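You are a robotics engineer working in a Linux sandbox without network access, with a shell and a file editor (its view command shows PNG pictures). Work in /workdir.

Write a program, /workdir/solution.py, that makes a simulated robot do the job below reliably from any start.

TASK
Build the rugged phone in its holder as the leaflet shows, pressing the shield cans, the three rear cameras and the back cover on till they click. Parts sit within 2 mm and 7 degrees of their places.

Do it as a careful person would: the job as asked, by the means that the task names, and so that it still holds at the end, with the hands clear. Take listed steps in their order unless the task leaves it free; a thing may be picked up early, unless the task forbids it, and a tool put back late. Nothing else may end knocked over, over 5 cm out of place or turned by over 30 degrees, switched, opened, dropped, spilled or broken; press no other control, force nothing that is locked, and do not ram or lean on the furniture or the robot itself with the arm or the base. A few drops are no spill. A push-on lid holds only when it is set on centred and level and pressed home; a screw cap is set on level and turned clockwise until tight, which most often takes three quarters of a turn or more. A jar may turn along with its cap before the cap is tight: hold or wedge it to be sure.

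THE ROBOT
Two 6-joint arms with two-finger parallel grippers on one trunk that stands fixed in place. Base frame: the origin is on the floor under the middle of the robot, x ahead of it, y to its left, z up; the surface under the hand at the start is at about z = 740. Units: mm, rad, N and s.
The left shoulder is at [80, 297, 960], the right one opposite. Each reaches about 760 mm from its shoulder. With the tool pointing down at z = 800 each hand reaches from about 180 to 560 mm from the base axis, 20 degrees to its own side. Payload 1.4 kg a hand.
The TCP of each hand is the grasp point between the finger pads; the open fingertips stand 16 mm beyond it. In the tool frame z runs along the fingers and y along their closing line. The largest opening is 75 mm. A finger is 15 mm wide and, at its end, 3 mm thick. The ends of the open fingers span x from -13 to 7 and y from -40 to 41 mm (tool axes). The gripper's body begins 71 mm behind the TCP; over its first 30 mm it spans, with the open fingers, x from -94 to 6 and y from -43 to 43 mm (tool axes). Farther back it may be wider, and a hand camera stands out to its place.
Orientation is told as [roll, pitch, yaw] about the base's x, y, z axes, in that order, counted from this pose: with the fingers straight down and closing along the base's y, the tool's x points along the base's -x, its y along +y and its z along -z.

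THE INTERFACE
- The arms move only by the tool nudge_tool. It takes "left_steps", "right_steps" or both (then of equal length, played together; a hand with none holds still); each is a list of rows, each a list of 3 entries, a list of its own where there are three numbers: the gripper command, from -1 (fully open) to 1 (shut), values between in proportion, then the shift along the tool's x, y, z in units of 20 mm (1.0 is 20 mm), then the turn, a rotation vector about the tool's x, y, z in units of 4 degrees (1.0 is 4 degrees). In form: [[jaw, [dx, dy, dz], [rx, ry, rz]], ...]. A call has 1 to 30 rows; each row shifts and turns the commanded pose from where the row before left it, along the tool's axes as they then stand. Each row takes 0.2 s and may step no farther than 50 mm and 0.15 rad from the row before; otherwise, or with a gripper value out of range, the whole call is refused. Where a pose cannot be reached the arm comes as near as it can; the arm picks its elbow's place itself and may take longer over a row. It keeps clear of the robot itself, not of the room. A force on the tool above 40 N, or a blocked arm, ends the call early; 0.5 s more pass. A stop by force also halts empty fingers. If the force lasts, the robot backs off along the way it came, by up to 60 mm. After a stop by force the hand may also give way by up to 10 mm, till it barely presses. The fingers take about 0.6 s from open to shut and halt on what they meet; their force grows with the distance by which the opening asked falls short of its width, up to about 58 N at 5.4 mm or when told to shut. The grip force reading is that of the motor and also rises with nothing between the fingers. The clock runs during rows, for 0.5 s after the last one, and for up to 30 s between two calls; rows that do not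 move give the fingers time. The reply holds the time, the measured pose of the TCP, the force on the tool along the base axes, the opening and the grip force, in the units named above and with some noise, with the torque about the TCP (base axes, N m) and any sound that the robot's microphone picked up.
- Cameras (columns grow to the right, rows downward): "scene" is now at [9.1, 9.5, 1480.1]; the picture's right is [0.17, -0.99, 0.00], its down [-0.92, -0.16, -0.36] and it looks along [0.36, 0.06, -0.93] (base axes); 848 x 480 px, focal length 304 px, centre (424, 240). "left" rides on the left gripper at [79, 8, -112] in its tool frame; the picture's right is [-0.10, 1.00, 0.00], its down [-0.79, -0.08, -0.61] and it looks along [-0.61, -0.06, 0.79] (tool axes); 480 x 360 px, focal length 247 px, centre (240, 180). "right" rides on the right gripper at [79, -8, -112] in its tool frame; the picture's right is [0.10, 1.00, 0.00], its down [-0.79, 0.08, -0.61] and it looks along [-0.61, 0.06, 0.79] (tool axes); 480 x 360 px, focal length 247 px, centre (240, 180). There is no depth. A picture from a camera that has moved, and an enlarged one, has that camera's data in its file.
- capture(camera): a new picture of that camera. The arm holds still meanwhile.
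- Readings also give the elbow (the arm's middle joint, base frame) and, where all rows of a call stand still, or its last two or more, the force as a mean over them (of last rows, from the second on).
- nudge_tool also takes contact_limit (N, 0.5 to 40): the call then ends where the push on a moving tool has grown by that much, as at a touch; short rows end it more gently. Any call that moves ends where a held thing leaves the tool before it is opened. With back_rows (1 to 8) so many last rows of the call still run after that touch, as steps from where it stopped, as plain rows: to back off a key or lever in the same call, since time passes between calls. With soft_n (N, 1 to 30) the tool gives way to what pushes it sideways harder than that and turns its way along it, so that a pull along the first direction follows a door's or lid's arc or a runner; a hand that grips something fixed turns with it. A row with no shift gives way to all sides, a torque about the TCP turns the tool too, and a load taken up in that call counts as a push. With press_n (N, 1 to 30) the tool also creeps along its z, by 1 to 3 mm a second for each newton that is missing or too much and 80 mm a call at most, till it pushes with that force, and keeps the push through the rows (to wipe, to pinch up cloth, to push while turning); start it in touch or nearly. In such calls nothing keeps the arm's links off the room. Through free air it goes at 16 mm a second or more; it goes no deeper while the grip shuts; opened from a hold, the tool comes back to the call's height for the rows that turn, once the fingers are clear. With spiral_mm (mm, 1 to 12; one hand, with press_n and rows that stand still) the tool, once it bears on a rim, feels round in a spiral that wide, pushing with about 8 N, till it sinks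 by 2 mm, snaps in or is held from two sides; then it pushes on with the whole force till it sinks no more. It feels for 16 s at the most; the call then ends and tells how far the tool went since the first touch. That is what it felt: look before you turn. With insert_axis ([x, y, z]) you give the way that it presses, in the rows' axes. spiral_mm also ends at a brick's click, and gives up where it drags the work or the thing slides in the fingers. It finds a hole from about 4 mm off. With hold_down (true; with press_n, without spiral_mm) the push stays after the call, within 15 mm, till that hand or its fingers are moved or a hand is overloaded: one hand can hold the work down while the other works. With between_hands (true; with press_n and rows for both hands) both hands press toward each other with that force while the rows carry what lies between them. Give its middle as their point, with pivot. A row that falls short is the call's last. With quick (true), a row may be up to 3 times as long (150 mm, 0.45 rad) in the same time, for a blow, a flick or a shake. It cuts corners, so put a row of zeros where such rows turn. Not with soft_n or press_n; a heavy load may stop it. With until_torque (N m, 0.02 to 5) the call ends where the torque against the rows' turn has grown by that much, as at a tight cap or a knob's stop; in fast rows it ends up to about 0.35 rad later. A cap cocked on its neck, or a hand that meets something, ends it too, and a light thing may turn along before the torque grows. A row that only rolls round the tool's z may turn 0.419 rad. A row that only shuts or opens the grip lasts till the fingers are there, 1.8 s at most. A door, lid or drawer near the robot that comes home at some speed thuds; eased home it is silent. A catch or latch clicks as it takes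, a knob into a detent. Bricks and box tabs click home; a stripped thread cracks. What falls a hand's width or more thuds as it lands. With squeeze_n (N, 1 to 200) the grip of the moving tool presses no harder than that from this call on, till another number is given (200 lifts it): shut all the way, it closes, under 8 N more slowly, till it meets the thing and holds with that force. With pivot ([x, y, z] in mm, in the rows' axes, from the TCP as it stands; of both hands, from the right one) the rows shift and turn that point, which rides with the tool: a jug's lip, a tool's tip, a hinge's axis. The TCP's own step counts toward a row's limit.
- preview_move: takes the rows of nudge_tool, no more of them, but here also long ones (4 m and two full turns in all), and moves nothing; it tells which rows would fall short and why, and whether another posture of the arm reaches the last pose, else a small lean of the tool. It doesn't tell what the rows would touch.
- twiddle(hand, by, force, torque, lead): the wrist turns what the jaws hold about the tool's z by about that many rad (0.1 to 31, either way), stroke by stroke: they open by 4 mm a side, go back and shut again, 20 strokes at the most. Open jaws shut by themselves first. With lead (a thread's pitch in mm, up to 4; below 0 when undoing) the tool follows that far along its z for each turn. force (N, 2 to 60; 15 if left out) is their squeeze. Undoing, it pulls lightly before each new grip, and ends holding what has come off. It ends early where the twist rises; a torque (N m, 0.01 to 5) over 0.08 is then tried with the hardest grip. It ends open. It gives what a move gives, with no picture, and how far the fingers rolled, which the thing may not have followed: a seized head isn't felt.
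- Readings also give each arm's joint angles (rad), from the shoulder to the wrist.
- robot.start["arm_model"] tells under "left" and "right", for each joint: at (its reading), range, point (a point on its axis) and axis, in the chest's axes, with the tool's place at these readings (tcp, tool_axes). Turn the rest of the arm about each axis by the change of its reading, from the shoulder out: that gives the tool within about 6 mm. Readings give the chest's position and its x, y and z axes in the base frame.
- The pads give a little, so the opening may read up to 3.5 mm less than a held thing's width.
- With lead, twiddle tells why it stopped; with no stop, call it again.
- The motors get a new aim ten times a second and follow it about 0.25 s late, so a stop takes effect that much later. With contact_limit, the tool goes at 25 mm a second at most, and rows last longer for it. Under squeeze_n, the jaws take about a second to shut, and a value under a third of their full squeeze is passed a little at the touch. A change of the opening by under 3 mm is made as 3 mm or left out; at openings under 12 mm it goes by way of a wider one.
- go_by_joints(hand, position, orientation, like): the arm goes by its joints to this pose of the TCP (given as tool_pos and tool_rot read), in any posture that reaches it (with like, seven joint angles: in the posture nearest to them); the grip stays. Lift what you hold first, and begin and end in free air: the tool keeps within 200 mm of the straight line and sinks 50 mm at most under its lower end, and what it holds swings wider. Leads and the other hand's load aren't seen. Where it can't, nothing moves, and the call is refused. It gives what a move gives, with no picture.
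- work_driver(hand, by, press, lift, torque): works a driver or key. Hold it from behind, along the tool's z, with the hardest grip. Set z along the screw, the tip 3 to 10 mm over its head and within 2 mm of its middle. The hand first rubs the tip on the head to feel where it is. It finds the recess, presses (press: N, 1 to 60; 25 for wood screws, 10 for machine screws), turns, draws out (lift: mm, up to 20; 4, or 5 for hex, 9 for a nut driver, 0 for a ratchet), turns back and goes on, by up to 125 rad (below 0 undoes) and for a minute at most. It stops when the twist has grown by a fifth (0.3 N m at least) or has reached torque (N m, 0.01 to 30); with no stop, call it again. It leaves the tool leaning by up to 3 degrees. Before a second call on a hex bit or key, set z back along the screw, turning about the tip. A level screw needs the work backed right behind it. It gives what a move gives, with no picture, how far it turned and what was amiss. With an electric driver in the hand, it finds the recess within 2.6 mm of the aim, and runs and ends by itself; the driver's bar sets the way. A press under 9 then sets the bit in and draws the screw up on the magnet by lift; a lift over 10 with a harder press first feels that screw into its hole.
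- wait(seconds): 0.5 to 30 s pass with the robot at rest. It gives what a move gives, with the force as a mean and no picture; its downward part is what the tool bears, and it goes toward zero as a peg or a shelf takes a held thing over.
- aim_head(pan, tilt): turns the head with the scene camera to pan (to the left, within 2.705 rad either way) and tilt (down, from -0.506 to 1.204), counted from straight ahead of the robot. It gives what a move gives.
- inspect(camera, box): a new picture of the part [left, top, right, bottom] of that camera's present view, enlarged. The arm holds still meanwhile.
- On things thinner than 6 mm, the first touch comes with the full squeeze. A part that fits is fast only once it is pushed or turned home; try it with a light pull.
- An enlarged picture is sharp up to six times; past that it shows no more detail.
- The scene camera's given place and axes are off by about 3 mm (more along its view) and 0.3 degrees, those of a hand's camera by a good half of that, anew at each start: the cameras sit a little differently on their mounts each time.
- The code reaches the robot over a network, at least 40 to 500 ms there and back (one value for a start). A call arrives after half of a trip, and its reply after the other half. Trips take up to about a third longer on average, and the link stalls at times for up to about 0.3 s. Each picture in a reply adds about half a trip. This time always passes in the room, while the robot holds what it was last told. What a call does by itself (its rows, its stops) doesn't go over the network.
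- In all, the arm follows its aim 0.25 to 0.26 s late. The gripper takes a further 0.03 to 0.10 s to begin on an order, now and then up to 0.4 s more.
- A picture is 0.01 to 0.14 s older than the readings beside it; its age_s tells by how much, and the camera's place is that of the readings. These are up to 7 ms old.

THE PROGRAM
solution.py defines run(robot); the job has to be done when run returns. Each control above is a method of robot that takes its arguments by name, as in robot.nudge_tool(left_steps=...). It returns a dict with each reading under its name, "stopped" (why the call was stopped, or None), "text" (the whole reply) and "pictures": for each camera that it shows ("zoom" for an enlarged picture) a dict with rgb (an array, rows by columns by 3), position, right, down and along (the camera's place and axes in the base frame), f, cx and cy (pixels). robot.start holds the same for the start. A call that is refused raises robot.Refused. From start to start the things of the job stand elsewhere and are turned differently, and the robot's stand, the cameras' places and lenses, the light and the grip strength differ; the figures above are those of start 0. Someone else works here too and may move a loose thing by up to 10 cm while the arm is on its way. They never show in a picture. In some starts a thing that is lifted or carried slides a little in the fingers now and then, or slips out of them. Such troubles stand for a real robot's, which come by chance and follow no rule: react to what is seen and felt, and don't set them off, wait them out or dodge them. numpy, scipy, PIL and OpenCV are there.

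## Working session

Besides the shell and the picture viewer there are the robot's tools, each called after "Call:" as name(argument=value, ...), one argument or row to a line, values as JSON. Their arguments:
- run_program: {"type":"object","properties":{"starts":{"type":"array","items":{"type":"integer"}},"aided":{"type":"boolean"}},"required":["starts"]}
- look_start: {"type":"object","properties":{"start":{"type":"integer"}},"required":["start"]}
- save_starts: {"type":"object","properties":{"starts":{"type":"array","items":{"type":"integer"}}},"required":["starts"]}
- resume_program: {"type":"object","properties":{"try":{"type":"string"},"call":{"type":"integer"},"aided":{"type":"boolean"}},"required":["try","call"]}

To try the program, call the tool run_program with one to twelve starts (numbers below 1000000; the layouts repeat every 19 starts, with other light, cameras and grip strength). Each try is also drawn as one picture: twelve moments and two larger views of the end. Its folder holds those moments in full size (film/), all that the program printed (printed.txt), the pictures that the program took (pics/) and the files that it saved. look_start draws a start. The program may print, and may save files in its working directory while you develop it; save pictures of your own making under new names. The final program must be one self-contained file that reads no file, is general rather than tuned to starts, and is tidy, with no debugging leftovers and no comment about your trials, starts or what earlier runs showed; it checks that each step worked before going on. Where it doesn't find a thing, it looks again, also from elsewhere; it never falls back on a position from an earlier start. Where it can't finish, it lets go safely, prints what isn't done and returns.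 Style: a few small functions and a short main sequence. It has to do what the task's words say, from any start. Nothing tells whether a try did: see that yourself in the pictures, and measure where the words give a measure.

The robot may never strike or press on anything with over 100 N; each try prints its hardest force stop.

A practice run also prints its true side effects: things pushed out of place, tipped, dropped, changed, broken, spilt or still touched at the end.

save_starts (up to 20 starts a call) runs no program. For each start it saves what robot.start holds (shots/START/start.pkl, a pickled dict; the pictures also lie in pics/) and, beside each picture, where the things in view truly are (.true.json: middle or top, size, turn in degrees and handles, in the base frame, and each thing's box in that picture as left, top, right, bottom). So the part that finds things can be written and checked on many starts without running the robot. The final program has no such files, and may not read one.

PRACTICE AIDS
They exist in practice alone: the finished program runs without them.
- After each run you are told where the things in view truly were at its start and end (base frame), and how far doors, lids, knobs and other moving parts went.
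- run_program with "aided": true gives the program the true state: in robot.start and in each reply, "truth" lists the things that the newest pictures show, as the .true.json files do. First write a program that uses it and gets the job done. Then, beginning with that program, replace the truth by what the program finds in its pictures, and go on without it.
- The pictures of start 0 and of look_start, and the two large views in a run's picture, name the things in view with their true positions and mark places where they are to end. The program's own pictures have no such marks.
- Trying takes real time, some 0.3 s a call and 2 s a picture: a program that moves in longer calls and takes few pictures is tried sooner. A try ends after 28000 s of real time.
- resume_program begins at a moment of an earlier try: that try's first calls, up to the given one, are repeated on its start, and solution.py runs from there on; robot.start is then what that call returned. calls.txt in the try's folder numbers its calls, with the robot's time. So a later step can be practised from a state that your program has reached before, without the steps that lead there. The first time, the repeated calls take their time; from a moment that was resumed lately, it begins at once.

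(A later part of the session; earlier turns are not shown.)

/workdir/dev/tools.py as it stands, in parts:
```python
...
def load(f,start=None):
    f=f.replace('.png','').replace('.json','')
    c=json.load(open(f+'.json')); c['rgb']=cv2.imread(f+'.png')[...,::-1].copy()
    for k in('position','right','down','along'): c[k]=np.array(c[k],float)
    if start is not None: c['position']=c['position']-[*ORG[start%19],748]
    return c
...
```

```bash
cd /workdir; cat > dev/t10.py <<'E'
import pickle,numpy as np,sys,glob
np.set_printoptions(precision=1,suppress=True,linewidth=160)
for f in sorted(glob.glob('runs/014*/log.pkl')):
    log=pickle.load(open(f,'rb')); print(f)
    for yaw in dict.fromkeys(l['yaw'] for l in log):
        L=[(l,p) for p,l in zip(log,log[1:]) if l['mode']=='pattern' and l['yaw']==yaw]
        for it in (5,'down','up'):
            g=np.array([l['qc']-l['q'] for l,p in L if l['it']==it])*1000; m=np.array([l['q']-p['q'] for l,p in L if l['it']==it])*1000
            print(yaw,str(it).ljust(4),'lag',g.mean(0),'sd',g.std(0),'moved',m.mean(0),m.std(0),'e',np.mean([l['e'] for l,p in L if l['it']==it],0),np.std([l['e'] for l,p in L if l['it']==it],0))
E
python3 dev/t10.py
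```

```text
runs/014_start10/log.pkl
0 5    lag [ -4.9  16.7  -2.6   1.9 -10.8  -4.6] sd [0.9 2.4 6.7 5.1 2.1 2. ] moved [ 0.9 -0.5  0.2 -0.9  1.7  2.4] [1.2 3.1 6.  4.6 4.  3. ] e [ 0.1 -0.   0.1] [0.5 0.6 0.6]
0 down lag [-1.3 15.5 -2.   0.2 -4.6 -2.3] sd [0.7 1.1 2.9 2.5 1.1 1.3] moved [  0.3   5.7   7.6 -11.9   0.2   0.3] [0.5 1.5 3.8 2.9 0.9 0.6] e [-0.3  0.1 -0.2] [0.5 0.2 0.6]
0 up   lag [ -1.  -12.3 -18.6   9.2  -4.5  -1.4] sd [0.9 2.3 4.5 3.9 1.9 1.8] moved [-0.1 -0.4 -6.1 21.3  0.1 -0.7] [0.6 1.  3.4 3.6 0.8 0.8] e [-3.   1.7 -3. ] [0.4 0.3 0.9]
-80 5    lag [-5.2 19.8 -9.4  2.3 -9.8  1.6] sd [1.1 3.2 5.2 4.5 2.2 2.1] moved [-0.9  2.3 -3.1  0.9 -0.3  0.7] [1.6 3.2 5.4 5.4 3.  3.8] e [ 0.1  0.  -0.3] [0.7 0.3 0.6]
-80 down lag [ -2.3  19.8 -10.9   3.   -4.4   3.4] sd [1.5 3.2 5.6 4.9 1.2 1.6] moved [  0.4   6.3   7.7 -13.1   0.2   0.5] [0.7 3.3 4.  2.9 0.6 1. ] e [-0.3 -0.  -0.5] [0.3 0.3 0.7]
-80 up   lag [ -2.2  -8.3 -22.2   7.8  -4.1   3.9] sd [1.4 2.8 4.6 4.2 0.7 1.7] moved [  0.4  -0.4 -10.4  24.4  -0.1   0. ] [0.9 1.2 3.2 2.8 1.2 1.2] e [-2.5  1.  -2.7] [0.8 0.4 0.7]
runs/014_start3/log.pkl
0 5    lag [ -7.   10.3   9.2  -6.1  -4.9 -12.6] sd [2.6 3.8 8.1 5.9 1.6 2.6] moved [-0.9  3.8 -7.2  3.2 -1.2 -0.9] [2.2 5.  9.  6.9 2.8 5.1] e [ 0.3  0.6 -0.2] [0.7 0.4 1.4]
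0 down lag [-3.9 13.8  7.2 -5.1 -0.  -9.6] sd [1.5 1.6 4.4 3.  0.9 3. ] moved [  0.4   1.8   8.7 -13.    0.   -0.7] [0.9 1.2 5.4 3.6 1.  1.8] e [0.3 0.4 1. ] [0.7 0.6 1. ]
0 up   lag [ -3.3 -13.2  -5.5  -0.6  -0.   -8.8] sd [2.2 2.4 7.5 5.3 1.3 3.2] moved [ -0.2  -1.4 -13.5  25.4   0.   -1.6] [0.6 1.8 9.8 6.9 0.9 2.6] e [-1.8 -1.5 -0.8] [1.  0.6 1.8]
80 5    lag [-10.5  22.2  -8.9   6.3 -10.  -18.5] sd [0.7 2.7 6.1 4.  1.9 2.5] moved [-0.  -1.3 -0.5 -0.8  0.5  1.2] [1.7 3.1 6.9 8.1 3.6 1.4] e [0.2 0.1 0.9] [0.6 0.6 1. ]
80 down lag [ -7.2  20.4  -6.9   4.8  -3.5 -16.2] sd [0.7 3.3 6.  3.6 1.9 2.1] moved [  0.3   5.3   6.2 -11.2  -0.3   0.5] [0.5 2.3 3.2 3.1 0.9 0.8] e [-0.1  0.2  0.1] [0.4 0.4 0.8]
80 up   lag [ -5.9  -4.3 -26.8  17.5  -3.2 -14.6] sd [0.8 3.7 8.9 5.6 1.8 2.7] moved [-1.  -2.4 -5.7 18.3 -0.6 -1.1] [0.5 1.5 4.3 4.5 0.8 0.8] e [-1.8 -1.7 -2.8] [0.9 0.4 0.9]
```

```bash
cd /workdir && wc -l src/*.py dev/*.py && cat src/a_head.py src/b_model.py src/c_geom.py
```

```text
    4 src/a_head.py
  114 src/b_model.py
   44 src/c_geom.py
  201 src/d_vision.py
   90 src/e_arm.py
   79 dev/ba.py
   34 dev/base.py
   15 dev/e1.py
   11 dev/e2.py
   15 dev/e3.py
   28 dev/e4.py
   31 dev/e5.py
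   35 dev/e6.py
   34 dev/e7.py
   39 dev/e8.py
   40 dev/kin.py
   37 dev/lib.py
  117 dev/model_t.py
   11 dev/mont.py
   34 dev/reach.py
   20 dev/t1.py
    9 dev/t10.py
   13 dev/t2.py
   39 dev/t3.py
   12 dev/t4.py
   32 dev/t5.py
   23 dev/t6.py
   13 dev/t7.py
   15 dev/t8.py
   11 dev/t9.py
   25 dev/tools.py
 1225 total
import cv2
import numpy as np
from scipy.spatial.transform import Rotation


# ---------------------------------------------------------------- shapes
# Lengths are in mm. The "mat frame" has its origin on the mat under the phone's middle, x across the phone and
# y toward its camera end. A shape is a list of upright solids, turned as the part lies in the phone.

MAT, TABLE, PINK, NAVY = (85, 145, 200), (165, 160, 150), (230, 175, 185), (40, 50, 110)
WHITE, SILVER, STEEL, GREY = (232, 228, 212), (205, 203, 200), (120, 145, 170), (135, 135, 137)
DARK, BLACK, ORANGE, BROWN = (70, 70, 70), (50, 50, 50), (228, 128, 48), (150, 75, 30)
PCB, GREEN, RED, BLUE, GOLD = (42, 72, 145), (35, 115, 55), (235, 95, 85), (65, 100, 195), (205, 165, 75)
FOAM, FLOOR, PCB_TOP, WALL, PIN_TOP = 7.85, 15.4, 1.45, 2.5, 26.5
SIDES = (-1, 1)


def box(x, y, sx, sy, z0, z1, top, side=None, corner=0.0):
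    """One solid: middle, half sizes, heights, corner radius, colour of its top and of its sides."""
    return [[x, y, sx / 2, sy / 2, z0, z1, corner, *top, *(side or np.multiply(top, 0.75))]]


def disc(x, y, d, z0, z1, top, side=None):
    return box(x, y, d, d, z0, z1, top, side, d / 2)


def label(x, y, sx, sy, z, colour, corner=0.0):
    return box(x, y, sx, sy, z - 0.3, z + 0.05, colour, colour, corner)


def dot(x, y, d, z, colour):
    return label(x, y, d, d, z, colour, d / 2)


def join(shapes):
    return sum(shapes, [])


def fence(x, y, sx, sy, z0, z1, thick, colour, side):
    """Four walls round an opening of sx by sy."""
    return join(box(x + s * (sx + thick) / 2, y, thick, sy + 2 * thick, z0, z1, colour, side)
                + box(x, y + s * (sy + thick) / 2, sx, thick, z0, z1, colour, side) for s in SIDES)


def pocket(x, y, sx, sy, floor=ORANGE, wall=BROWN):
    return label(x, y, sx + 0.5, sy + 0.5, FLOOR, floor) + fence(x, y, sx + 0.5, sy + 0.5, FLOOR, FLOOR + 1.5, 1.1, GREY, wall) \
        + fence(x, y, sx + 2.7, sy + 2.7, FLOOR, FLOOR + WALL, 0.4, GREY, GREY)


def socket(x, y, sx, sy):
    top = PCB_TOP + WALL
    return label(x, y, sx + 0.8, sy + 0.8, PCB_TOP, BLACK) + fence(x, y, sx + 0.8, sy + 0.8, PCB_TOP, top - 1.15, 0.9, SILVER, BLACK) \
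        + fence(x, y, sx + 2.6, sy + 2.6, top - 1.2, top, 0.35, SILVER, SILVER) + fence(x, y, sx + 3.3, sy + 3.3, PCB_TOP, top, 0.03, SILVER, PCB)


def lens(size, ring):
    return box(0, 0, size - 0.15, size - 0.15, 0, 5.7, SILVER, STEEL, 1) + label(0, 0, size - 1.45, size - 1.45, 6.45, BLACK) \
        + disc(0, 0, size - 2.3, 6.5, 8.35, ring) + dot(0, 0, size - 4.55, 8.35, BLACK) + dot(0, 0, size * 0.29, 8.4, NAVY)


def can(size, columns, colour, side):
    return box(0, 0, size - 0.2, 9.8, 0, 3.7, colour, side, 1) \
        + join(dot(4 * k - 2 * columns + 2, 2 * s, 0.95, 3.95, DARK) for k in range(columns) for s in SIDES)


def window(x0, x1, x, size):
    """The strip of the bracket's plate from x0 to x1, with a square window at x."""
    return join(box((a + b) / 2, 0, b - a, 35, 4.3, 5.5, BLACK) for a, b in ((x0, x - size / 2), (x + size / 2, x1))) \
        + join(box(x, (a + b) / 2, size, b - a, 4.3, 5.5, BLACK) for a, b in ((-17.5, 6.5 - size / 2), (6.5 + size / 2, 17.5)))


MAT_SHAPE = box(-62.2, 0, 328.6, 698.8, -8, 0, MAT, (150, 130, 90), 5)
GRID_X, GRID_Y = np.arange(-197, 84, 20.0), np.arange(-330, 331, 20.0)
HOLDER = box(0, 0, 108, 198, 0, 11.55, WHITE, (170, 175, 170), 7) + join(
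    box(45.25 * a, 78.4 * b, 6.1, 30, 11.55, 14.8, WHITE) + box(26.8 * a, 90.3 * b, 30.9, 6.1, 11.55, 14.8, WHITE) for a in SIDES for b in SIDES)
FRAME = box(0, 0, 81.8, 171.9, 11.55, FLOOR, GREY, BLACK, 10) + join(
    box(38.1 * s, 0, 1.5, 151.5, FLOOR, FLOOR + WALL, GREY, DARK) + box(0, 83.1 * s, 61.5, 1.5, FLOOR, FLOOR + WALL, GREY, DARK) for s in SIDES) \
    + pocket(26, 74, 12, 12) + pocket(0, 74, 20, 12) + pocket(-26, 74, 15, 12) + pocket(26.25, -56.5, 17.5, 15) + pocket(-21, -56.5, 28, 15) \
    + pocket(32.6, 14, 5, 20) + pocket(-32.6, -34, 5, 20) + pocket(0, -10, 54, 70, DARK, BLACK) + dot(5, -56.5, 13.5, FLOOR + 1.45, ORANGE) \
    + join(disc(x, y, 2.9, FLOOR, 25.4, GOLD, (150, 105, 30)) for x, y in ((30, 36.5), (-32.5, 36.5), (32.5, -34), (-32.5, 14), (17, -72), (-12, -72)))
ANTENNA = box(0, 0, 4.95, 20, 0, 6.15, GREEN, corner=1) + join(label(0, 4.72 * k, 3.1, 3.1, 6.2, (240, 210, 110)) for k in (-1.5, -0.5, 0.5, 1.5))
SHAPES = {
    'main board': box(0, 0, 71.9, 35, 0, PCB_TOP, PCB, corner=2) + socket(22.5, 6.5, 12, 12) + socket(1, 6.5, 14, 14)
    + socket(-23, 6.5, 17, 17) + socket(14, -10.5, 17, 10) + socket(-16, -10.5, 24, 10),
    'headphone socket': box(0, 0, 14.95, 11.9, 0, 6.3, WHITE, corner=1) + label(0, 0, 5.4, 11.3, 6.35, BLACK),
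    'earpiece': box(0, 0, 19.75, 11.75, 0, 6.35, BLACK, corner=1) + label(0, 0, 16.1, 8.55, 6.4, (150, 150, 145), 2),
    'selfie camera': box(0, 0, 11.8, 11.8, 0, 5.3, BLACK, corner=1) + disc(0, 0, 8, 5.3, 6.9, BLACK) + dot(0, 0, 2.6, 6.9, NAVY),
    'long shield can': can(24, 5, SILVER, STEEL),
    'short shield can': can(17, 3, GOLD, (115, 115, 70)),
    'large camera': lens(17, BLACK),
    'medium camera': lens(14, BLUE),
    'small camera': lens(12, (200, 55, 45)),
    'camera bracket': window(-36, -10, -23, 18) + window(-10, 12, 1, 15) + window(12, 36, 22.5, 13),
    'loudspeaker': box(0, 0, 27.75, 14.7, 0, 6.8, BLACK, corner=1) + label(0, 0, 22.55, 10.6, 6.85, (150, 150, 145), 2.5),
    'vibration motor': disc(0, 0, 12.9, 0, 6, (170, 170, 165), STEEL) + dot(0, 0, 9.1, 6.55, BLUE),
    'sim reader': box(0, 0, 17.25, 14.65, 0, 5.8, SILVER, STEEL, 1) + label(0, 0, 14.75, 6.05, 5.9, (85, 80, 65)),
    'charge port board': box(0, 0, 46, 14, 0, PCB_TOP, PCB, corner=1) + box(0.1, -3.3, 8.6, 7.6, PCB_TOP, 4.35, (185, 180, 172), GREY, 1),
    'port guard': box(0, 0, 50, 14.1, 3.9, 5.45, WHITE, corner=1.5) + join(box(21.7 * s, 0, 1.5, 11.7, 0, 3.9, WHITE) for s in SIDES)
    + dot(17, 2.1, 3.9, 5.45, GREY) + dot(-12, 2.1, 3.9, 5.45, GREY),
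    'far antenna strip': ANTENNA,
    'near antenna strip': ANTENNA,
    'battery': box(0, 0, 53.9, 70.1, 0, 7, (215, 212, 212), (160, 170, 185), 2) + label(0, 30.45, 52.3, 7.65, 7, RED)
    + box(0, 36.6, 12, 3.8, 0.8, 4.3, (205, 125, 50)),
    'charging coil': box(0, 0, 72, 56, 0, 1.4, DARK, corner=2.5) + disc(0, 0, 41.6, 1.4, 4.4, (190, 120, 70), (110, 60, 30)) + dot(0, 0, 16.6, 4.4, DARK),
    'back cover': box(0, 0, 82, 172, 0, 14.5, (225, 115, 60), (160, 70, 30), 9) + box(0, 54.2, 68.4, 24, 14.5, 15.6, BLACK, corner=4)
    + box(0, -3, 25.5, 70, 14.5, 23.5, BLACK, corner=4),
}
# The kit's foam blocks: middle, size, and the turn in degrees of the part that belongs on each.
KIT = {
    'main board': (3, 160, 49.8, 21.8, 0), 'headphone socket': (43, 322, 12, 9, 0), 'earpiece': (43, 225, 9, 17, 90),
    'selfie camera': (43, 275, 9, 9, 0), 'long shield can': (-27, 225, 21, 7, 0), 'short shield can': (-27, 275, 7, 14, 90),
    'large camera': (-97, 225, 14, 14, 0), 'medium camera': (-97, 275, 11, 11, 0), 'small camera': (-97, 322, 9, 9, 0),
    'camera bracket': (-132, 160, 69.9, 30, 0), 'loudspeaker': (43, -255, 25, 12, 0), 'vibration motor': (43, -315, 10, 10, 0),
    'sim reader': (-22, -255, 12, 14.5, 90), 'charge port board': (-127, -255, 35.9, 9.9, 0), 'port guard': (-127, -315, 45.9, 10.8, 0),
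    'far antenna strip': (-12, -315, 4.9, 17, 0), 'near antenna strip': (-57, -315, 4.9, 17, 0),
    'battery': (13, -170, 39.9, 54, 0), 'charging coil': (-122, -170, 53.9, 40, 0),
}
BOARD = MAT_SHAPE + HOLDER + join(box(x, y, sx, sy, 0, FOAM, PINK, (185, 140, 160)) for x, y, sx, sy, _ in KIT.values())
# ---------------------------------------------------------------- poses

def pose(p=(0, 0, 0), rotation=np.eye(3)):
    T = np.eye(4)
    T[:3, :3], T[:3, 3] = rotation, p
    return T


def turn(axes, *degrees):
    return Rotation.from_euler(axes, degrees if len(degrees) > 1 else degrees[0], degrees=True).as_matrix()


def flat(x, y, z, yaw=0.0):
    return pose((x, y, z), turn('z', yaw))


def inv(T):
    return pose(-T[:3, :3].T @ T[:3, 3], T[:3, :3].T)


def carry(T, points):
    return np.asarray(points, float) @ T[:3, :3].T + T[:3, 3]


def step_pose(step):
    return pose(step[:3], Rotation.from_rotvec(step[3:]).as_matrix())


def step_of(T):
    return np.r_[T[:3, 3], Rotation.from_matrix(T[:3, :3]).as_rotvec()]


def yaw_of(T):
    return np.degrees(np.arctan2(T[1, 0], T[0, 0]))


def lean_of(T):
    return np.degrees(np.arccos(np.clip(T[2, 2], -1, 1)))


def unit(v):
    return v / (np.linalg.norm(v, axis=-1, keepdims=True) + 1e-9)
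```

```bash
cd /workdir && cat src/d_vision.py src/e_arm.py
```

```text
# ---------------------------------------------------------------- seeing

class View:
    """A picture with its camera's pose in the mat frame, and a mask of what the hand doesn't hide."""

    def __init__(self, picture, T):
        self.rgb, self.f, self.T = picture['rgb'].astype(np.float32), picture['f'], T
        self.centre = np.array([picture['cx'], picture['cy']]) - 0.5
        self.free = np.ones(self.rgb.shape[:2], np.uint8)

    def pixels(self, points):
        p = carry(inv(self.T), points)
        return self.centre + self.f * p[..., :2] / np.maximum(p[..., 2:], 1)

    def rays(self, uv):
        return unit(np.c_[(uv - self.centre) / self.f, np.ones(len(uv))]) @ self.T[:3, :3].T

    def shows(self, uv):
        size = np.array(self.free.shape[::-1])
        at = np.clip(uv, 0, size - 1).astype(int)
        return ((uv > 3) & (uv < size - 4)).all(1) & (self.free[at[:, 1], at[:, 0]] > 0)

    def sample(self, uv):
        return cv2.remap(self.rgb, uv.astype(np.float32), None, cv2.INTER_LINEAR, borderMode=cv2.BORDER_REPLICATE)


def camera_pose(picture):
    axes = np.column_stack([picture['right'], picture['down'], picture['along']])
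    return pose(picture['position'], Rotation.from_matrix(axes).as_matrix())


def cast(things, eye, rays):
    """How far each ray goes among the things, given as (solids, pose), and the colour that it meets."""
    depth, colour = np.full(len(rays), 1e4), np.tile(np.array(TABLE, float), (len(rays), 1))
    for solids, T in things:
        solids, o, d = np.asarray(solids), carry(inv(T), eye), rays @ T[:3, :3] + 1e-9
        low = np.c_[solids[:, :2] - solids[:, 2:4], solids[:, 4]] - o
        high = np.c_[solids[:, :2] + solids[:, 2:4], solids[:, 5]] - o
        middle, reach = (low + high) / 2, np.linalg.norm(high - low, axis=1) / 2
        r, s = np.nonzero((d @ middle.T) ** 2 > (middle ** 2).sum(1) - reach ** 2)
        a, b = low[s] / d[r], high[s] / d[r]
        enter, leave = np.minimum(a, b), np.maximum(a, b)
        k = solids[s, 6] >= solids[s, 2:4].max(1)
        dk, mk = d[r[k], :2], middle[s[k], :2]
        dd = (dk ** 2).sum(1)
        along = (dk * mk).sum(1) / dd
        half = along ** 2 - ((mk ** 2).sum(1) - solids[s[k], 2] ** 2) / dd
        half = np.sign(half) * np.sqrt(np.abs(half))
        enter[k, :2], leave[k, :2] = (along - half)[:, None], (along + half)[:, None]
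        t = enter.max(1)
        hits = np.flatnonzero((t < leave.min(1)) & (t > 0) & (t < depth[r]))
        hits = hits[np.argsort(-t[hits])]
        depth[r[hits]] = t[hits]
        colour[r[hits]] = np.where((enter[hits, 2] >= t[hits])[:, None], solids[s[hits], 7:10], solids[s[hits], 10:13])
    return depth, colour


def rims(solids, eye, spacing):
    """Points and directions along the rims of the solids, and up the flanks of tall round ones."""
    out = []
    for index, (x, y, hx, hy, z0, z1, corner) in enumerate(np.asarray(solids)[:, :7]):
        if corner >= max(hx, hy):
            a = np.linspace(0, 2 * np.pi, max(10, int(2 * np.pi * hx / spacing)), endpoint=False)
            n = np.c_[np.cos(a), np.sin(a)]
            xy = n * hx + (x, y)
            across = unit(np.array([y - eye[1], eye[0] - x]))
            out += [[[*((x, y) + s * hx * across), z, 0, 0, 1, index]] for s in (-1, 1) for z in np.arange(z0 + 2.5, z1 - 1, spacing)]
        else:
            xs, ys = ((np.arange(k) + 0.5) / k * 2 * h - h for h in (hx - corner, hy - corner)
                      for k in [int(2 * h / spacing + 0.5) or 1])
            xy = np.vstack([np.c_[0 * ys + s * hx, ys] for s in (-1, 1)] + [np.c_[xs, 0 * xs + s * hy] for s in (-1, 1)]) + (x, y)
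            n = np.repeat([[-1, 0], [1, 0], [0, -1], [0, 1]], [len(ys)] * 2 + [len(xs)] * 2, 0)
        rows = np.c_[xy, np.full(len(xy), z1), -n[:, 1], n[:, 0], np.zeros(len(xy)), np.full(len(xy), index)]
        out.append(rows)
        if z1 - z0 > 0.5:
            out.append(rows[((eye[:2] - xy) * n).sum(1) > 0] - (0, 0, z1 - z0, 0, 0, 0, 0))
    return np.vstack(out)


class Edges:
    """The edge points of some things that a view should show, with the change of colour across each."""

    def __init__(self, view, things, others=(), grid=False, gap=5):
        eye, rows = view.T[:3, 3], []
        for number, (solids, T) in enumerate(things):
            solids = np.asarray(solids)
            distance = max(np.linalg.norm(T[:3, 3] - eye) if solids[:, 2].max() < 100 else eye[2], 120)
            r = rims(solids, carry(inv(T), eye), gap * distance / view.f)
            rows.append(np.c_[carry(T, r[:, :3]), r[:, 3:6] @ T[:3, :3].T, r[:, 6], np.full(len(r), number)])
        if grid:
            rows.append([[x, y + 10, 0, 0, 1, 0, -1, -1] for x in GRID_X for y in GRID_Y[:-1]]
                        + [[x + 10, y, 0, 1, 0, 0, -2, -1] for x in GRID_X[:-1] for y in GRID_Y])
        rows = np.vstack(rows)
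        rows = rows[view.shows(view.pixels(rows[:, :3]))]
        uv = view.pixels(rows[:, :3])
        tangent = view.pixels(rows[:, :3] + rows[:, 3:6]) - uv
        normal = unit(tangent)[:, ::-1] * (1, -1)
        depth, colour = cast([*things, *others], eye, view.rays(np.vstack([uv, uv + 1.5 * normal, uv - 1.5 * normal])))
        n, line = len(rows), rows[:, 6] < 0
        change = colour[n:2 * n] - colour[2 * n:]
        change[line] = 20
        keep = (depth[:n] > np.linalg.norm(rows[:, :3] - eye, axis=1) - 0.3) & (np.linalg.norm(change, axis=1) > 30)
        self.view, self.points, self.normal, self.change, self.line = view, rows[keep, :3], normal[keep], change[keep], line[keep]
        self.rows, self.length = rows[keep], np.linalg.norm(tangent[keep], axis=1)

    def responses(self, reach):
        """How much the picture looks like each edge (0 to 1), at every half pixel across it."""
        uv, across = self.view.pixels(self.points), np.arange(-2 * reach - 4, 2 * reach + 5) / 2
        middle = uv[:, None] + self.normal[:, None] * across[:, None]
        along = self.normal[:, ::-1] * (1, -1) * np.where(self.line, 1.5 * self.length, 1)[:, None]
        profile = np.mean([self.view.sample(middle + k * along[:, None]) for k in (-2, -1, 0, 1, 2)], 0)
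        profile = np.einsum('nkc,nc->nk', profile, unit(self.change))
        slope = (profile[:, 6:-2] - profile[:, 2:-6]) / (0.5 * np.linalg.norm(self.change, axis=1)[:, None])
        ridge = (profile[:, 4:-4] - np.maximum(profile[:, 8:], profile[:, :-8])) / 5
        value = np.maximum(np.where(self.line[:, None], ridge, slope), 0)
        return value / (value + 0.5)


def peaks(response, expected, width):
    """The likeliest place of each edge near where it is expected, in pixels, and its strength."""
    reach = (response.shape[1] - 1) / 4
    across = np.arange(1, response.shape[1] - 1) / 2 - reach
    a, b, c = response[:, :-2], response[:, 1:-1], response[:, 2:]
    score = b * ((b >= a) & (b > c)) * np.exp(-0.5 * ((across - expected[:, None]) / width) ** 2)
    row, k = np.arange(len(b)), score.argmax(1)
    a, b, c = a[row, k], b[row, k], c[row, k]
    return across[k] + np.clip(0.25 * (c - a) / (2 * b - a - c + 1e-6), -0.3, 0.3), b * (score[row, k] > 0)


def slopes(edges, frame):
    """Pixels that each edge point moves across its edge for a small step, in the frame's axes, of what it is on."""
    view = edges.view
    p = carry(inv(view.T), edges.points)
    g = np.c_[edges.normal, -(edges.normal * p[:, :2]).sum(1) / p[:, 2]] * view.f / p[:, 2:]
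    g = g @ view.T[:3, :3].T @ frame[:3, :3]
    return np.c_[g, np.cross(carry(inv(frame), edges.points), g)]


def fit(edge_sets, frame, spread, reach, centre=np.zeros(6)):
    """The small step that lays the edges on the pictures' own, given its expected size along and about the frame's axes.

    Also gives the share of the edges that is then found, and the step's covariance.
    """
    J = np.vstack([slopes(e, frame) for e in edge_sets])
    prior = np.diag(1 / np.square(np.r_[spread[:3], np.radians(spread[3:])]))
    if len(J) < 8:
        return np.zeros(6), 0.0, np.linalg.inv(prior)
    response = np.vstack([e.responses(reach) for e in edge_sets if len(e.points)])
    step = np.zeros(6)
    for width in np.geomspace(reach / 1.5, 0.7, 9):
        found, strength = peaks(response, J @ step, 1.5 * width)
        weight = strength ** 2 / (1 + ((found - J @ step) / width) ** 2) ** 2 / (0.5 + width ** 2)
        H = J.T @ (J * weight[:, None]) + prior
        step = np.linalg.solve(H, J.T @ (weight * found) + prior @ centre)
    return step, np.mean((strength > 0.35) & (np.abs(found - J @ step) < 1.2)), np.linalg.inv(H)


def gradients(view, shrink):
    """The picture's colour slopes along columns and rows, smaller and with strong edges toned down."""
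    small = cv2.GaussianBlur(cv2.resize(view.rgb, None, fx=1 / shrink, fy=1 / shrink, interpolation=cv2.INTER_AREA), (0, 0), 0.9)
    g = np.array([cv2.Sobel(small, -1, 1, 0), cv2.Sobel(small, -1, 0, 1)]) / 8
    free = cv2.resize(view.free, small.shape[1::-1], interpolation=cv2.INTER_NEAREST)
    return g * (free / (np.sqrt((g ** 2).sum((0, 3))) + 12))[..., None].astype(np.float32)


def slide(edges, reach, shrink=2, slopes_seen=None):
    """The shift in the picture, up to reach pixels, at which the edges match best, and how well (0 to 1)."""
    g = gradients(edges.view, shrink) if slopes_seen is None else slopes_seen
    k = ~edges.line
    if k.sum() < 8:
        return np.zeros(2), 0.0
    at = np.rint((edges.view.pixels(edges.points[k]) + 0.5) / shrink - 0.5).astype(int)
    low, size, pad = at.min(0), np.ptp(at, axis=0) + 1, int(reach / shrink) + 1
    score = 0
    for axis in (0, 1):
        template = np.zeros((size[1], size[0], 3), np.float32)
        np.add.at(template, (at[:, 1] - low[1], at[:, 0] - low[0]), unit(edges.change[k]) * edges.normal[k, axis, None])
        padded = cv2.copyMakeBorder(g[axis], pad, pad, pad, pad, cv2.BORDER_CONSTANT)
        window = padded[low[1]:low[1] + size[1] + 2 * pad, low[0]:low[0] + size[0] + 2 * pad]
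        score = score + cv2.matchTemplate(window, template, cv2.TM_CCORR)
    _, best, _, where = cv2.minMaxLoc(score)
    return (np.array(where) - pad) * float(shrink), best / k.sum()


def place_camera(views, things, others, reach, spread=(20, 20, 20, 5, 5, 5), rounds=(8, 4, 3)):
    """Corrects the pose that the views share, by the things of known place. Gives the share of edges found."""
    def move(T):
        for view in views:
            view.T = T

    first = views[0]
    if reach:
        shift, _ = slide(Edges(first, things, others), reach)
        move(first.T @ pose(rotation=Rotation.from_rotvec(np.array([shift[1], -shift[0], 0]) / first.f).as_matrix()))
    for width in rounds:
        frame = first.T @ pose((0, 0, 150))
        step, share, cov = fit([Edges(v, things, others, grid=width < 5) for v in views], frame, spread, width)
        move(frame @ inv(step_pose(step)) @ pose((0, 0, -150)))
    return share



# ---------------------------------------------------------------- arms
# A hand's pose has its origin between the ends of the fingers, y along the closing line and z up the fingers.

UPRIGHT = np.diag([-1.0, 1.0, -1.0])
TIPS = pose((2, 0, 16), UPRIGHT)
JOINTS = [0, 1, 3, 4, 5, 6]
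FRICTION = np.array([0.005, 0.011, 0.007, 0.007, 0.008, 0.003])
SLACK = 0.0025


class Arm:
    """One arm: its readings, what has been learnt about their errors, and moves that allow for its friction."""

    def __init__(self, robot, side):
        model, chest = robot.start['arm_model'][side], np.array(robot.start['chest position'])
        self.robot, self.side, self.jaw = robot, side, 75.0
        self.at, self.range = np.array(model['at'])[JOINTS], np.array(model['range'])[JOINTS].T
        self.points, self.axes = np.array(model['point'])[JOINTS] + chest, unit(np.array(model['axis'])[JOINTS])
        self.home = pose(model['tcp'] + chest, Rotation.from_matrix(np.transpose(model['tool_axes'])).as_matrix()) @ TIPS
        # Unknown: six joint offsets, the sag of three joints under load, and the mat's place and turn.
        self.errors, self.cov = np.zeros(13), np.diag(np.r_[[0.04] * 6, [0.015] * 3, 8, 8, 6, 0.01] ** 2)
        self.q, self.turret, self.lag, self.way = self.at, self.at[0], np.zeros(6), np.zeros(6)
        self.note(robot.start)
        self.aim, self.camera = self.reading, inv(self.reading) @ camera_pose(robot.start['pictures'][side])
        self.mount = self.camera

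    def forward(self, q):
        """The hand's poses and Jacobians in the base frame, for rows of joint angles."""
        q = np.atleast_2d(q)
        T, axes, points = np.tile(np.eye(4), (len(q), 1, 1)), [], []
        for j in range(6):
            axes.append(T[:, :3, :3] @ self.axes[j])
            points.append(T[:, :3, :3] @ self.points[j] + T[:, :3, 3])
            T[:, :3, :3] = T[:, :3, :3] @ Rotation.from_rotvec(np.outer(q[:, j] - self.at[j], self.axes[j])).as_matrix()
            T[:, :3, 3] = points[-1] - T[:, :3, :3] @ self.points[j]
        T = T @ self.home
        return T, np.stack([np.hstack([np.cross(a, T[:, :3, 3] - p), a]) for a, p in zip(axes, points)], -1)

    def inverse(self, T, q=None, rounds=25):
        """Joint angles for the hand's poses in the base frame, and by how many mm each falls short."""
        T, scale = np.reshape(T, (-1, 4, 4)), np.array([1, 1, 1, 200, 200, 200])
        if q is None:
            bearing = np.arctan2(*(T[:, :2, 3] - self.points[0, :2]).T[::-1])
            roll = (np.arctan2(-T[:, 0, 1], T[:, 1, 1]) - bearing + np.pi) % (2 * np.pi) - np.pi
            q = np.c_[-bearing, np.tile([0.8, 1.3, 1.0, 1.57], (len(T), 1)), roll]
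        for _ in range(rounds):
            now, J = self.forward(q)
            gap = scale * np.c_[T[:, :3, 3] - now[:, :3, 3], Rotation.from_matrix(T[:, :3, :3] @ now[:, :3, :3].mT).as_rotvec()]
            J = J * scale[:, None]
            step = np.linalg.solve(J.mT @ J + 4 * np.eye(6), J.mT @ gap[..., None])[..., 0]
            q = np.clip(q + step / np.maximum(1, np.abs(step).max(1, keepdims=True) / 0.3), *self.range)
        return q, np.linalg.norm(gap, axis=1)

    def note(self, reply):
        """Takes in the readings of a reply."""
        self.reply, self.width, self.force = reply, reply[self.side + '_width'], np.array(reply[self.side + '_force'])
        tool = pose(reply[self.side + '_tool_pos'], Rotation.from_euler('xyz', reply[self.side + '_tool_rot']).as_matrix() @ UPRIGHT)
        self.q = np.array(reply[self.side + '_joint angles'])[JOINTS]
        self.read(tool @ TIPS)

    def read(self, T):
        before, self.reading, self.q = self.q, T, self.inverse(T, self.q, 2)[0][0]
        self.turret = np.clip(self.turret, self.q[0] - SLACK, self.q[0] + SLACK)

    def offsets(self, q, errors):
        return errors[:6] + np.r_[0, errors[6:9], 0, 0] * self.forward(q)[1][0, 2] / 300

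    def mat(self, errors=None):
        return flat(*(self.errors if errors is None else errors)[9:12], np.degrees((self.errors if errors is None else errors)[12]))

    def pose(self, errors=None):
        """Where the hand truly is, in the mat frame."""
        errors = self.errors if errors is None else errors
        return inv(self.mat(errors)) @ self.forward(np.r_[self.turret, self.q[1:]] + self.offsets(self.q, errors))[0][0]

    def angles(self, target):
        """What the joints read with the hand at a pose in the mat frame."""
        q = self.inverse(self.mat() @ target)[0][0]
        return q - self.offsets(q - self.errors[:6], self.errors)

    def send(self, aims, **options):
        """Moves through the given commanded poses, one row each."""
        rows = []
        for aim in aims:
            step = step_of(TIPS @ inv(self.aim) @ aim @ inv(TIPS))
            rows.append([float(np.clip(1 - self.jaw / 37.5, -1, 1)), list(step[:3] / 20), list(np.degrees(step[3:]) / 4)])
            self.aim = aim
        self.note(self.robot.nudge_tool(**{self.side + '_steps': rows}, **options))
        return self.reply['stopped']
```

```bash
cd /workdir && cat dev/lib.py dev/e8.py; ls runs v | head -120
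```

```text
import glob,json,pickle,os,sys,time
for f in sorted(glob.glob('/workdir/src/[a-x]_*.py')): exec(compile(open(f).read(),f,'exec'))
np.set_printoptions(precision=2,suppress=True,linewidth=160)
ORG={0:(410,86),1:(560,-64),2:(510,-14),3:(410,-14),4:(460,86),5:(460,86),6:(510,-14),7:(460,86),8:(460,36),9:(510,86),10:(410,86),11:(460,-14),12:(560,136),13:(410,86),14:(510,36),15:(510,-14),16:(460,36),17:(510,136),18:(510,86)}
def loadpic(f):
    f=f.replace('.png','').replace('.json','')
    c=json.load(open(f+'.json')); c['rgb']=cv2.imread(f+'.png')[...,::-1].copy(); return c
def loadview(f,start):
    c=loadpic(f); v=View(c,pose(-np.array([*ORG[start%19],748.]))@camera_pose(c)); v.name=f; return v
def kit_things(skip=()):
    return [(BOARD,np.eye(4)),(FRAME,np.eye(4))]+[(SHAPES[n],flat(k[0],k[1],FOAM,k[4])) for n,k in KIT.items() if n in SHAPES and n not in skip and n!='camera bracket']
def draw(view,edges,s=2,reach=3):
    im=cv2.resize(view.rgb.astype(np.uint8)[...,::-1],None,fx=s,fy=s,interpolation=cv2.INTER_CUBIC)
    m=cv2.resize(view.free,im.shape[1::-1],interpolation=cv2.INTER_NEAREST)==0
    im[m]=im[m]//2+np.array([60,0,60],np.uint8)
    for e in edges:
        if not len(e.points): continue
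        f,st=peaks(e.responses(reach),np.zeros(len(e.points)),1.0)
        for p,ok in zip(view.pixels(e.points),(st>.35)&(abs(f)<1.2)):
            cv2.circle(im,tuple(np.rint(((p+.5)*s-.5)*16).astype(int)),16,(0,255,0) if ok else (0,0,255),-1,cv2.LINE_AA,4)
    return im
def sheet(ims,cols,out):
    h=max(i.shape[0] for i in ims); w=max(i.shape[1] for i in ims)
    M=np.zeros((-(-len(ims)//cols)*h,cols*w,3),np.uint8)
    for k,i in enumerate(ims): M[k//cols*h:k//cols*h+i.shape[0],k%cols*w:k%cols*w+i.shape[1]]=i
    cv2.imwrite(out,M)
def rectify(v,T,x0,x1,y0,y1,s=8,grid=5,gain=1.):
    # picture right = +x, up = +y in the frame T
    xs=np.arange(x0,x1,1/s)+.5/s; ys=np.arange(y1,y0,-1/s)-.5/s
    P=np.stack(np.broadcast_arrays(xs[None,:],ys[:,None],0.),-1)
    im=np.clip(v.sample(v.pixels(carry(T,P)))*gain,0,255).astype(np.uint8)[...,::-1].copy()
    for x in range(int(np.ceil(x0/grid))*grid,int(x1)+1,grid):
        for y in range(int(np.ceil(y0/grid))*grid,int(y1)+1,grid):
            cv2.circle(im,(int((x-x0)*s),int((y1-y)*s)),1,(0,255,0) if x%10 or y%10 else (0,0,255),-1)
        if x%10==0: cv2.putText(im,str(x),(int((x-x0)*s)-8,12),0,0.4,(0,255,255),1)
    for y in range(int(np.ceil(y0/10))*10,int(y1)+1,10): cv2.putText(im,str(y),(0,int((y1-y)*s)+4),0,0.4,(0,255,255),1)
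    return im
import pickle
def run(robot):
    L=Arm(robot,'left'); R=Arm(robot,'right')
    t={x['name']:x for x in robot.start['truth']}
    O=np.array(t['earpiece']['centre'])-[43,225,0]; O[2]=748
    A=L if O[1]>50 else R
    log=[]; rng=np.random.default_rng(1)
    def go(qs,**k): A.send(A.forward(np.array(qs))[0],**k)
    for yaw,tilt,x in ((0,5,20),(-80 if A is L else 80,20,60)):
        T=pose(O+[x,0,60],turn('yz',-tilt,yaw)); q0=A.inverse(T)[0][0]
        q1=A.q.copy(); go([q1+(q0-q1)*s for s in np.linspace(0,1,22)[1:]]+[q0]); qc=q0.copy()
        c=np.zeros(6); way=np.zeros(6)
        for mode in ('all','three','pattern'):
          for k in range(7):
            d=rng.uniform(-2,2,3); Tt=pose(d)@T; qt=A.inverse(Tt,q0)[0][0]
            for it in range(6):
                e=Tt[:3,3]-A.reading[:3,3]; J=A.forward(A.q)[1][0]
                if mode=='pattern':
                    Jb=np.vstack([J[:3],np.eye(6)[[0,2,5]]]); b=np.linalg.solve(Jb,[0,0,25,.02,-.04,.015])
                    way=-np.sign(b); qc=qt+c+FRICTION*way
                    go([qt+b+c,qt+b+c]+[qc+b*s for s in (.6,.3,.12,.04,0,0)])
                    c+=.5*(qt-A.q)
                else:
                    dq=qt-A.q if mode=='all' else np.r_[np.linalg.solve(J[:3,:3],e),0,0,0]
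                    mv=np.abs(dq)*np.linalg.norm(J[:3],axis=0)>.25
                    want=A.q+dq*mv
                    way=np.where(mv,np.sign(dq),way)
                    qc=want+c+FRICTION*way*np.where(mv,1,.3)
                    go([qc,qc])
                    c+=.5*(want-A.q)*mv
                log.append(dict(mode=mode,yaw=yaw,it=it,e=A.reading[:3,3]-Tt[:3,3],q=A.q,qc=qc,way=way))
            # short descent and lift
            T0=A.reading; qa=A.q.copy(); dq=A.inverse(pose((0,0,-4))@T0,qa)[0][0]-qa
            way=np.where(np.abs(dq)>.002,np.sign(dq),way); qc=qa+dq+c+FRICTION*way*np.where(np.abs(dq)>.002,1,.3)
            go([qc,qc]); log.append(dict(mode=mode,yaw=yaw,it='down',e=A.reading[:3,3]-T0[:3,3]+[0,0,4],q=A.q,qc=qc,way=way))
            T0=A.reading; qa=A.q.copy(); dq=A.inverse(pose((0,0,5))@T0,qa)[0][0]-qa
            way=np.where(np.abs(dq)>.002,np.sign(dq),way); qc=qa+dq+c+FRICTION*way*np.where(np.abs(dq)>.002,1,.3)
            go([qc,qc]); log.append(dict(mode=mode,yaw=yaw,it='up',e=A.reading[:3,3]-T0[:3,3]-[0,0,5],q=A.q,qc=qc,way=way))
    pickle.dump(log,open('log.pkl','wb'))
runs:
002_start1
003_start14
004_start6
005_start0
006_start0
007_start14
007_start16
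007_start18
007_start2
008_start13
009_start10
009_start3
010_start10
010_start3
011_start10
011_start3
012_start10
012_start3
013_start10
014_start10
014_start3

v:
a.png
b.png
l0.png
l1.png
l10.png
l2.png
l3.png
m0.png
m1.png
```

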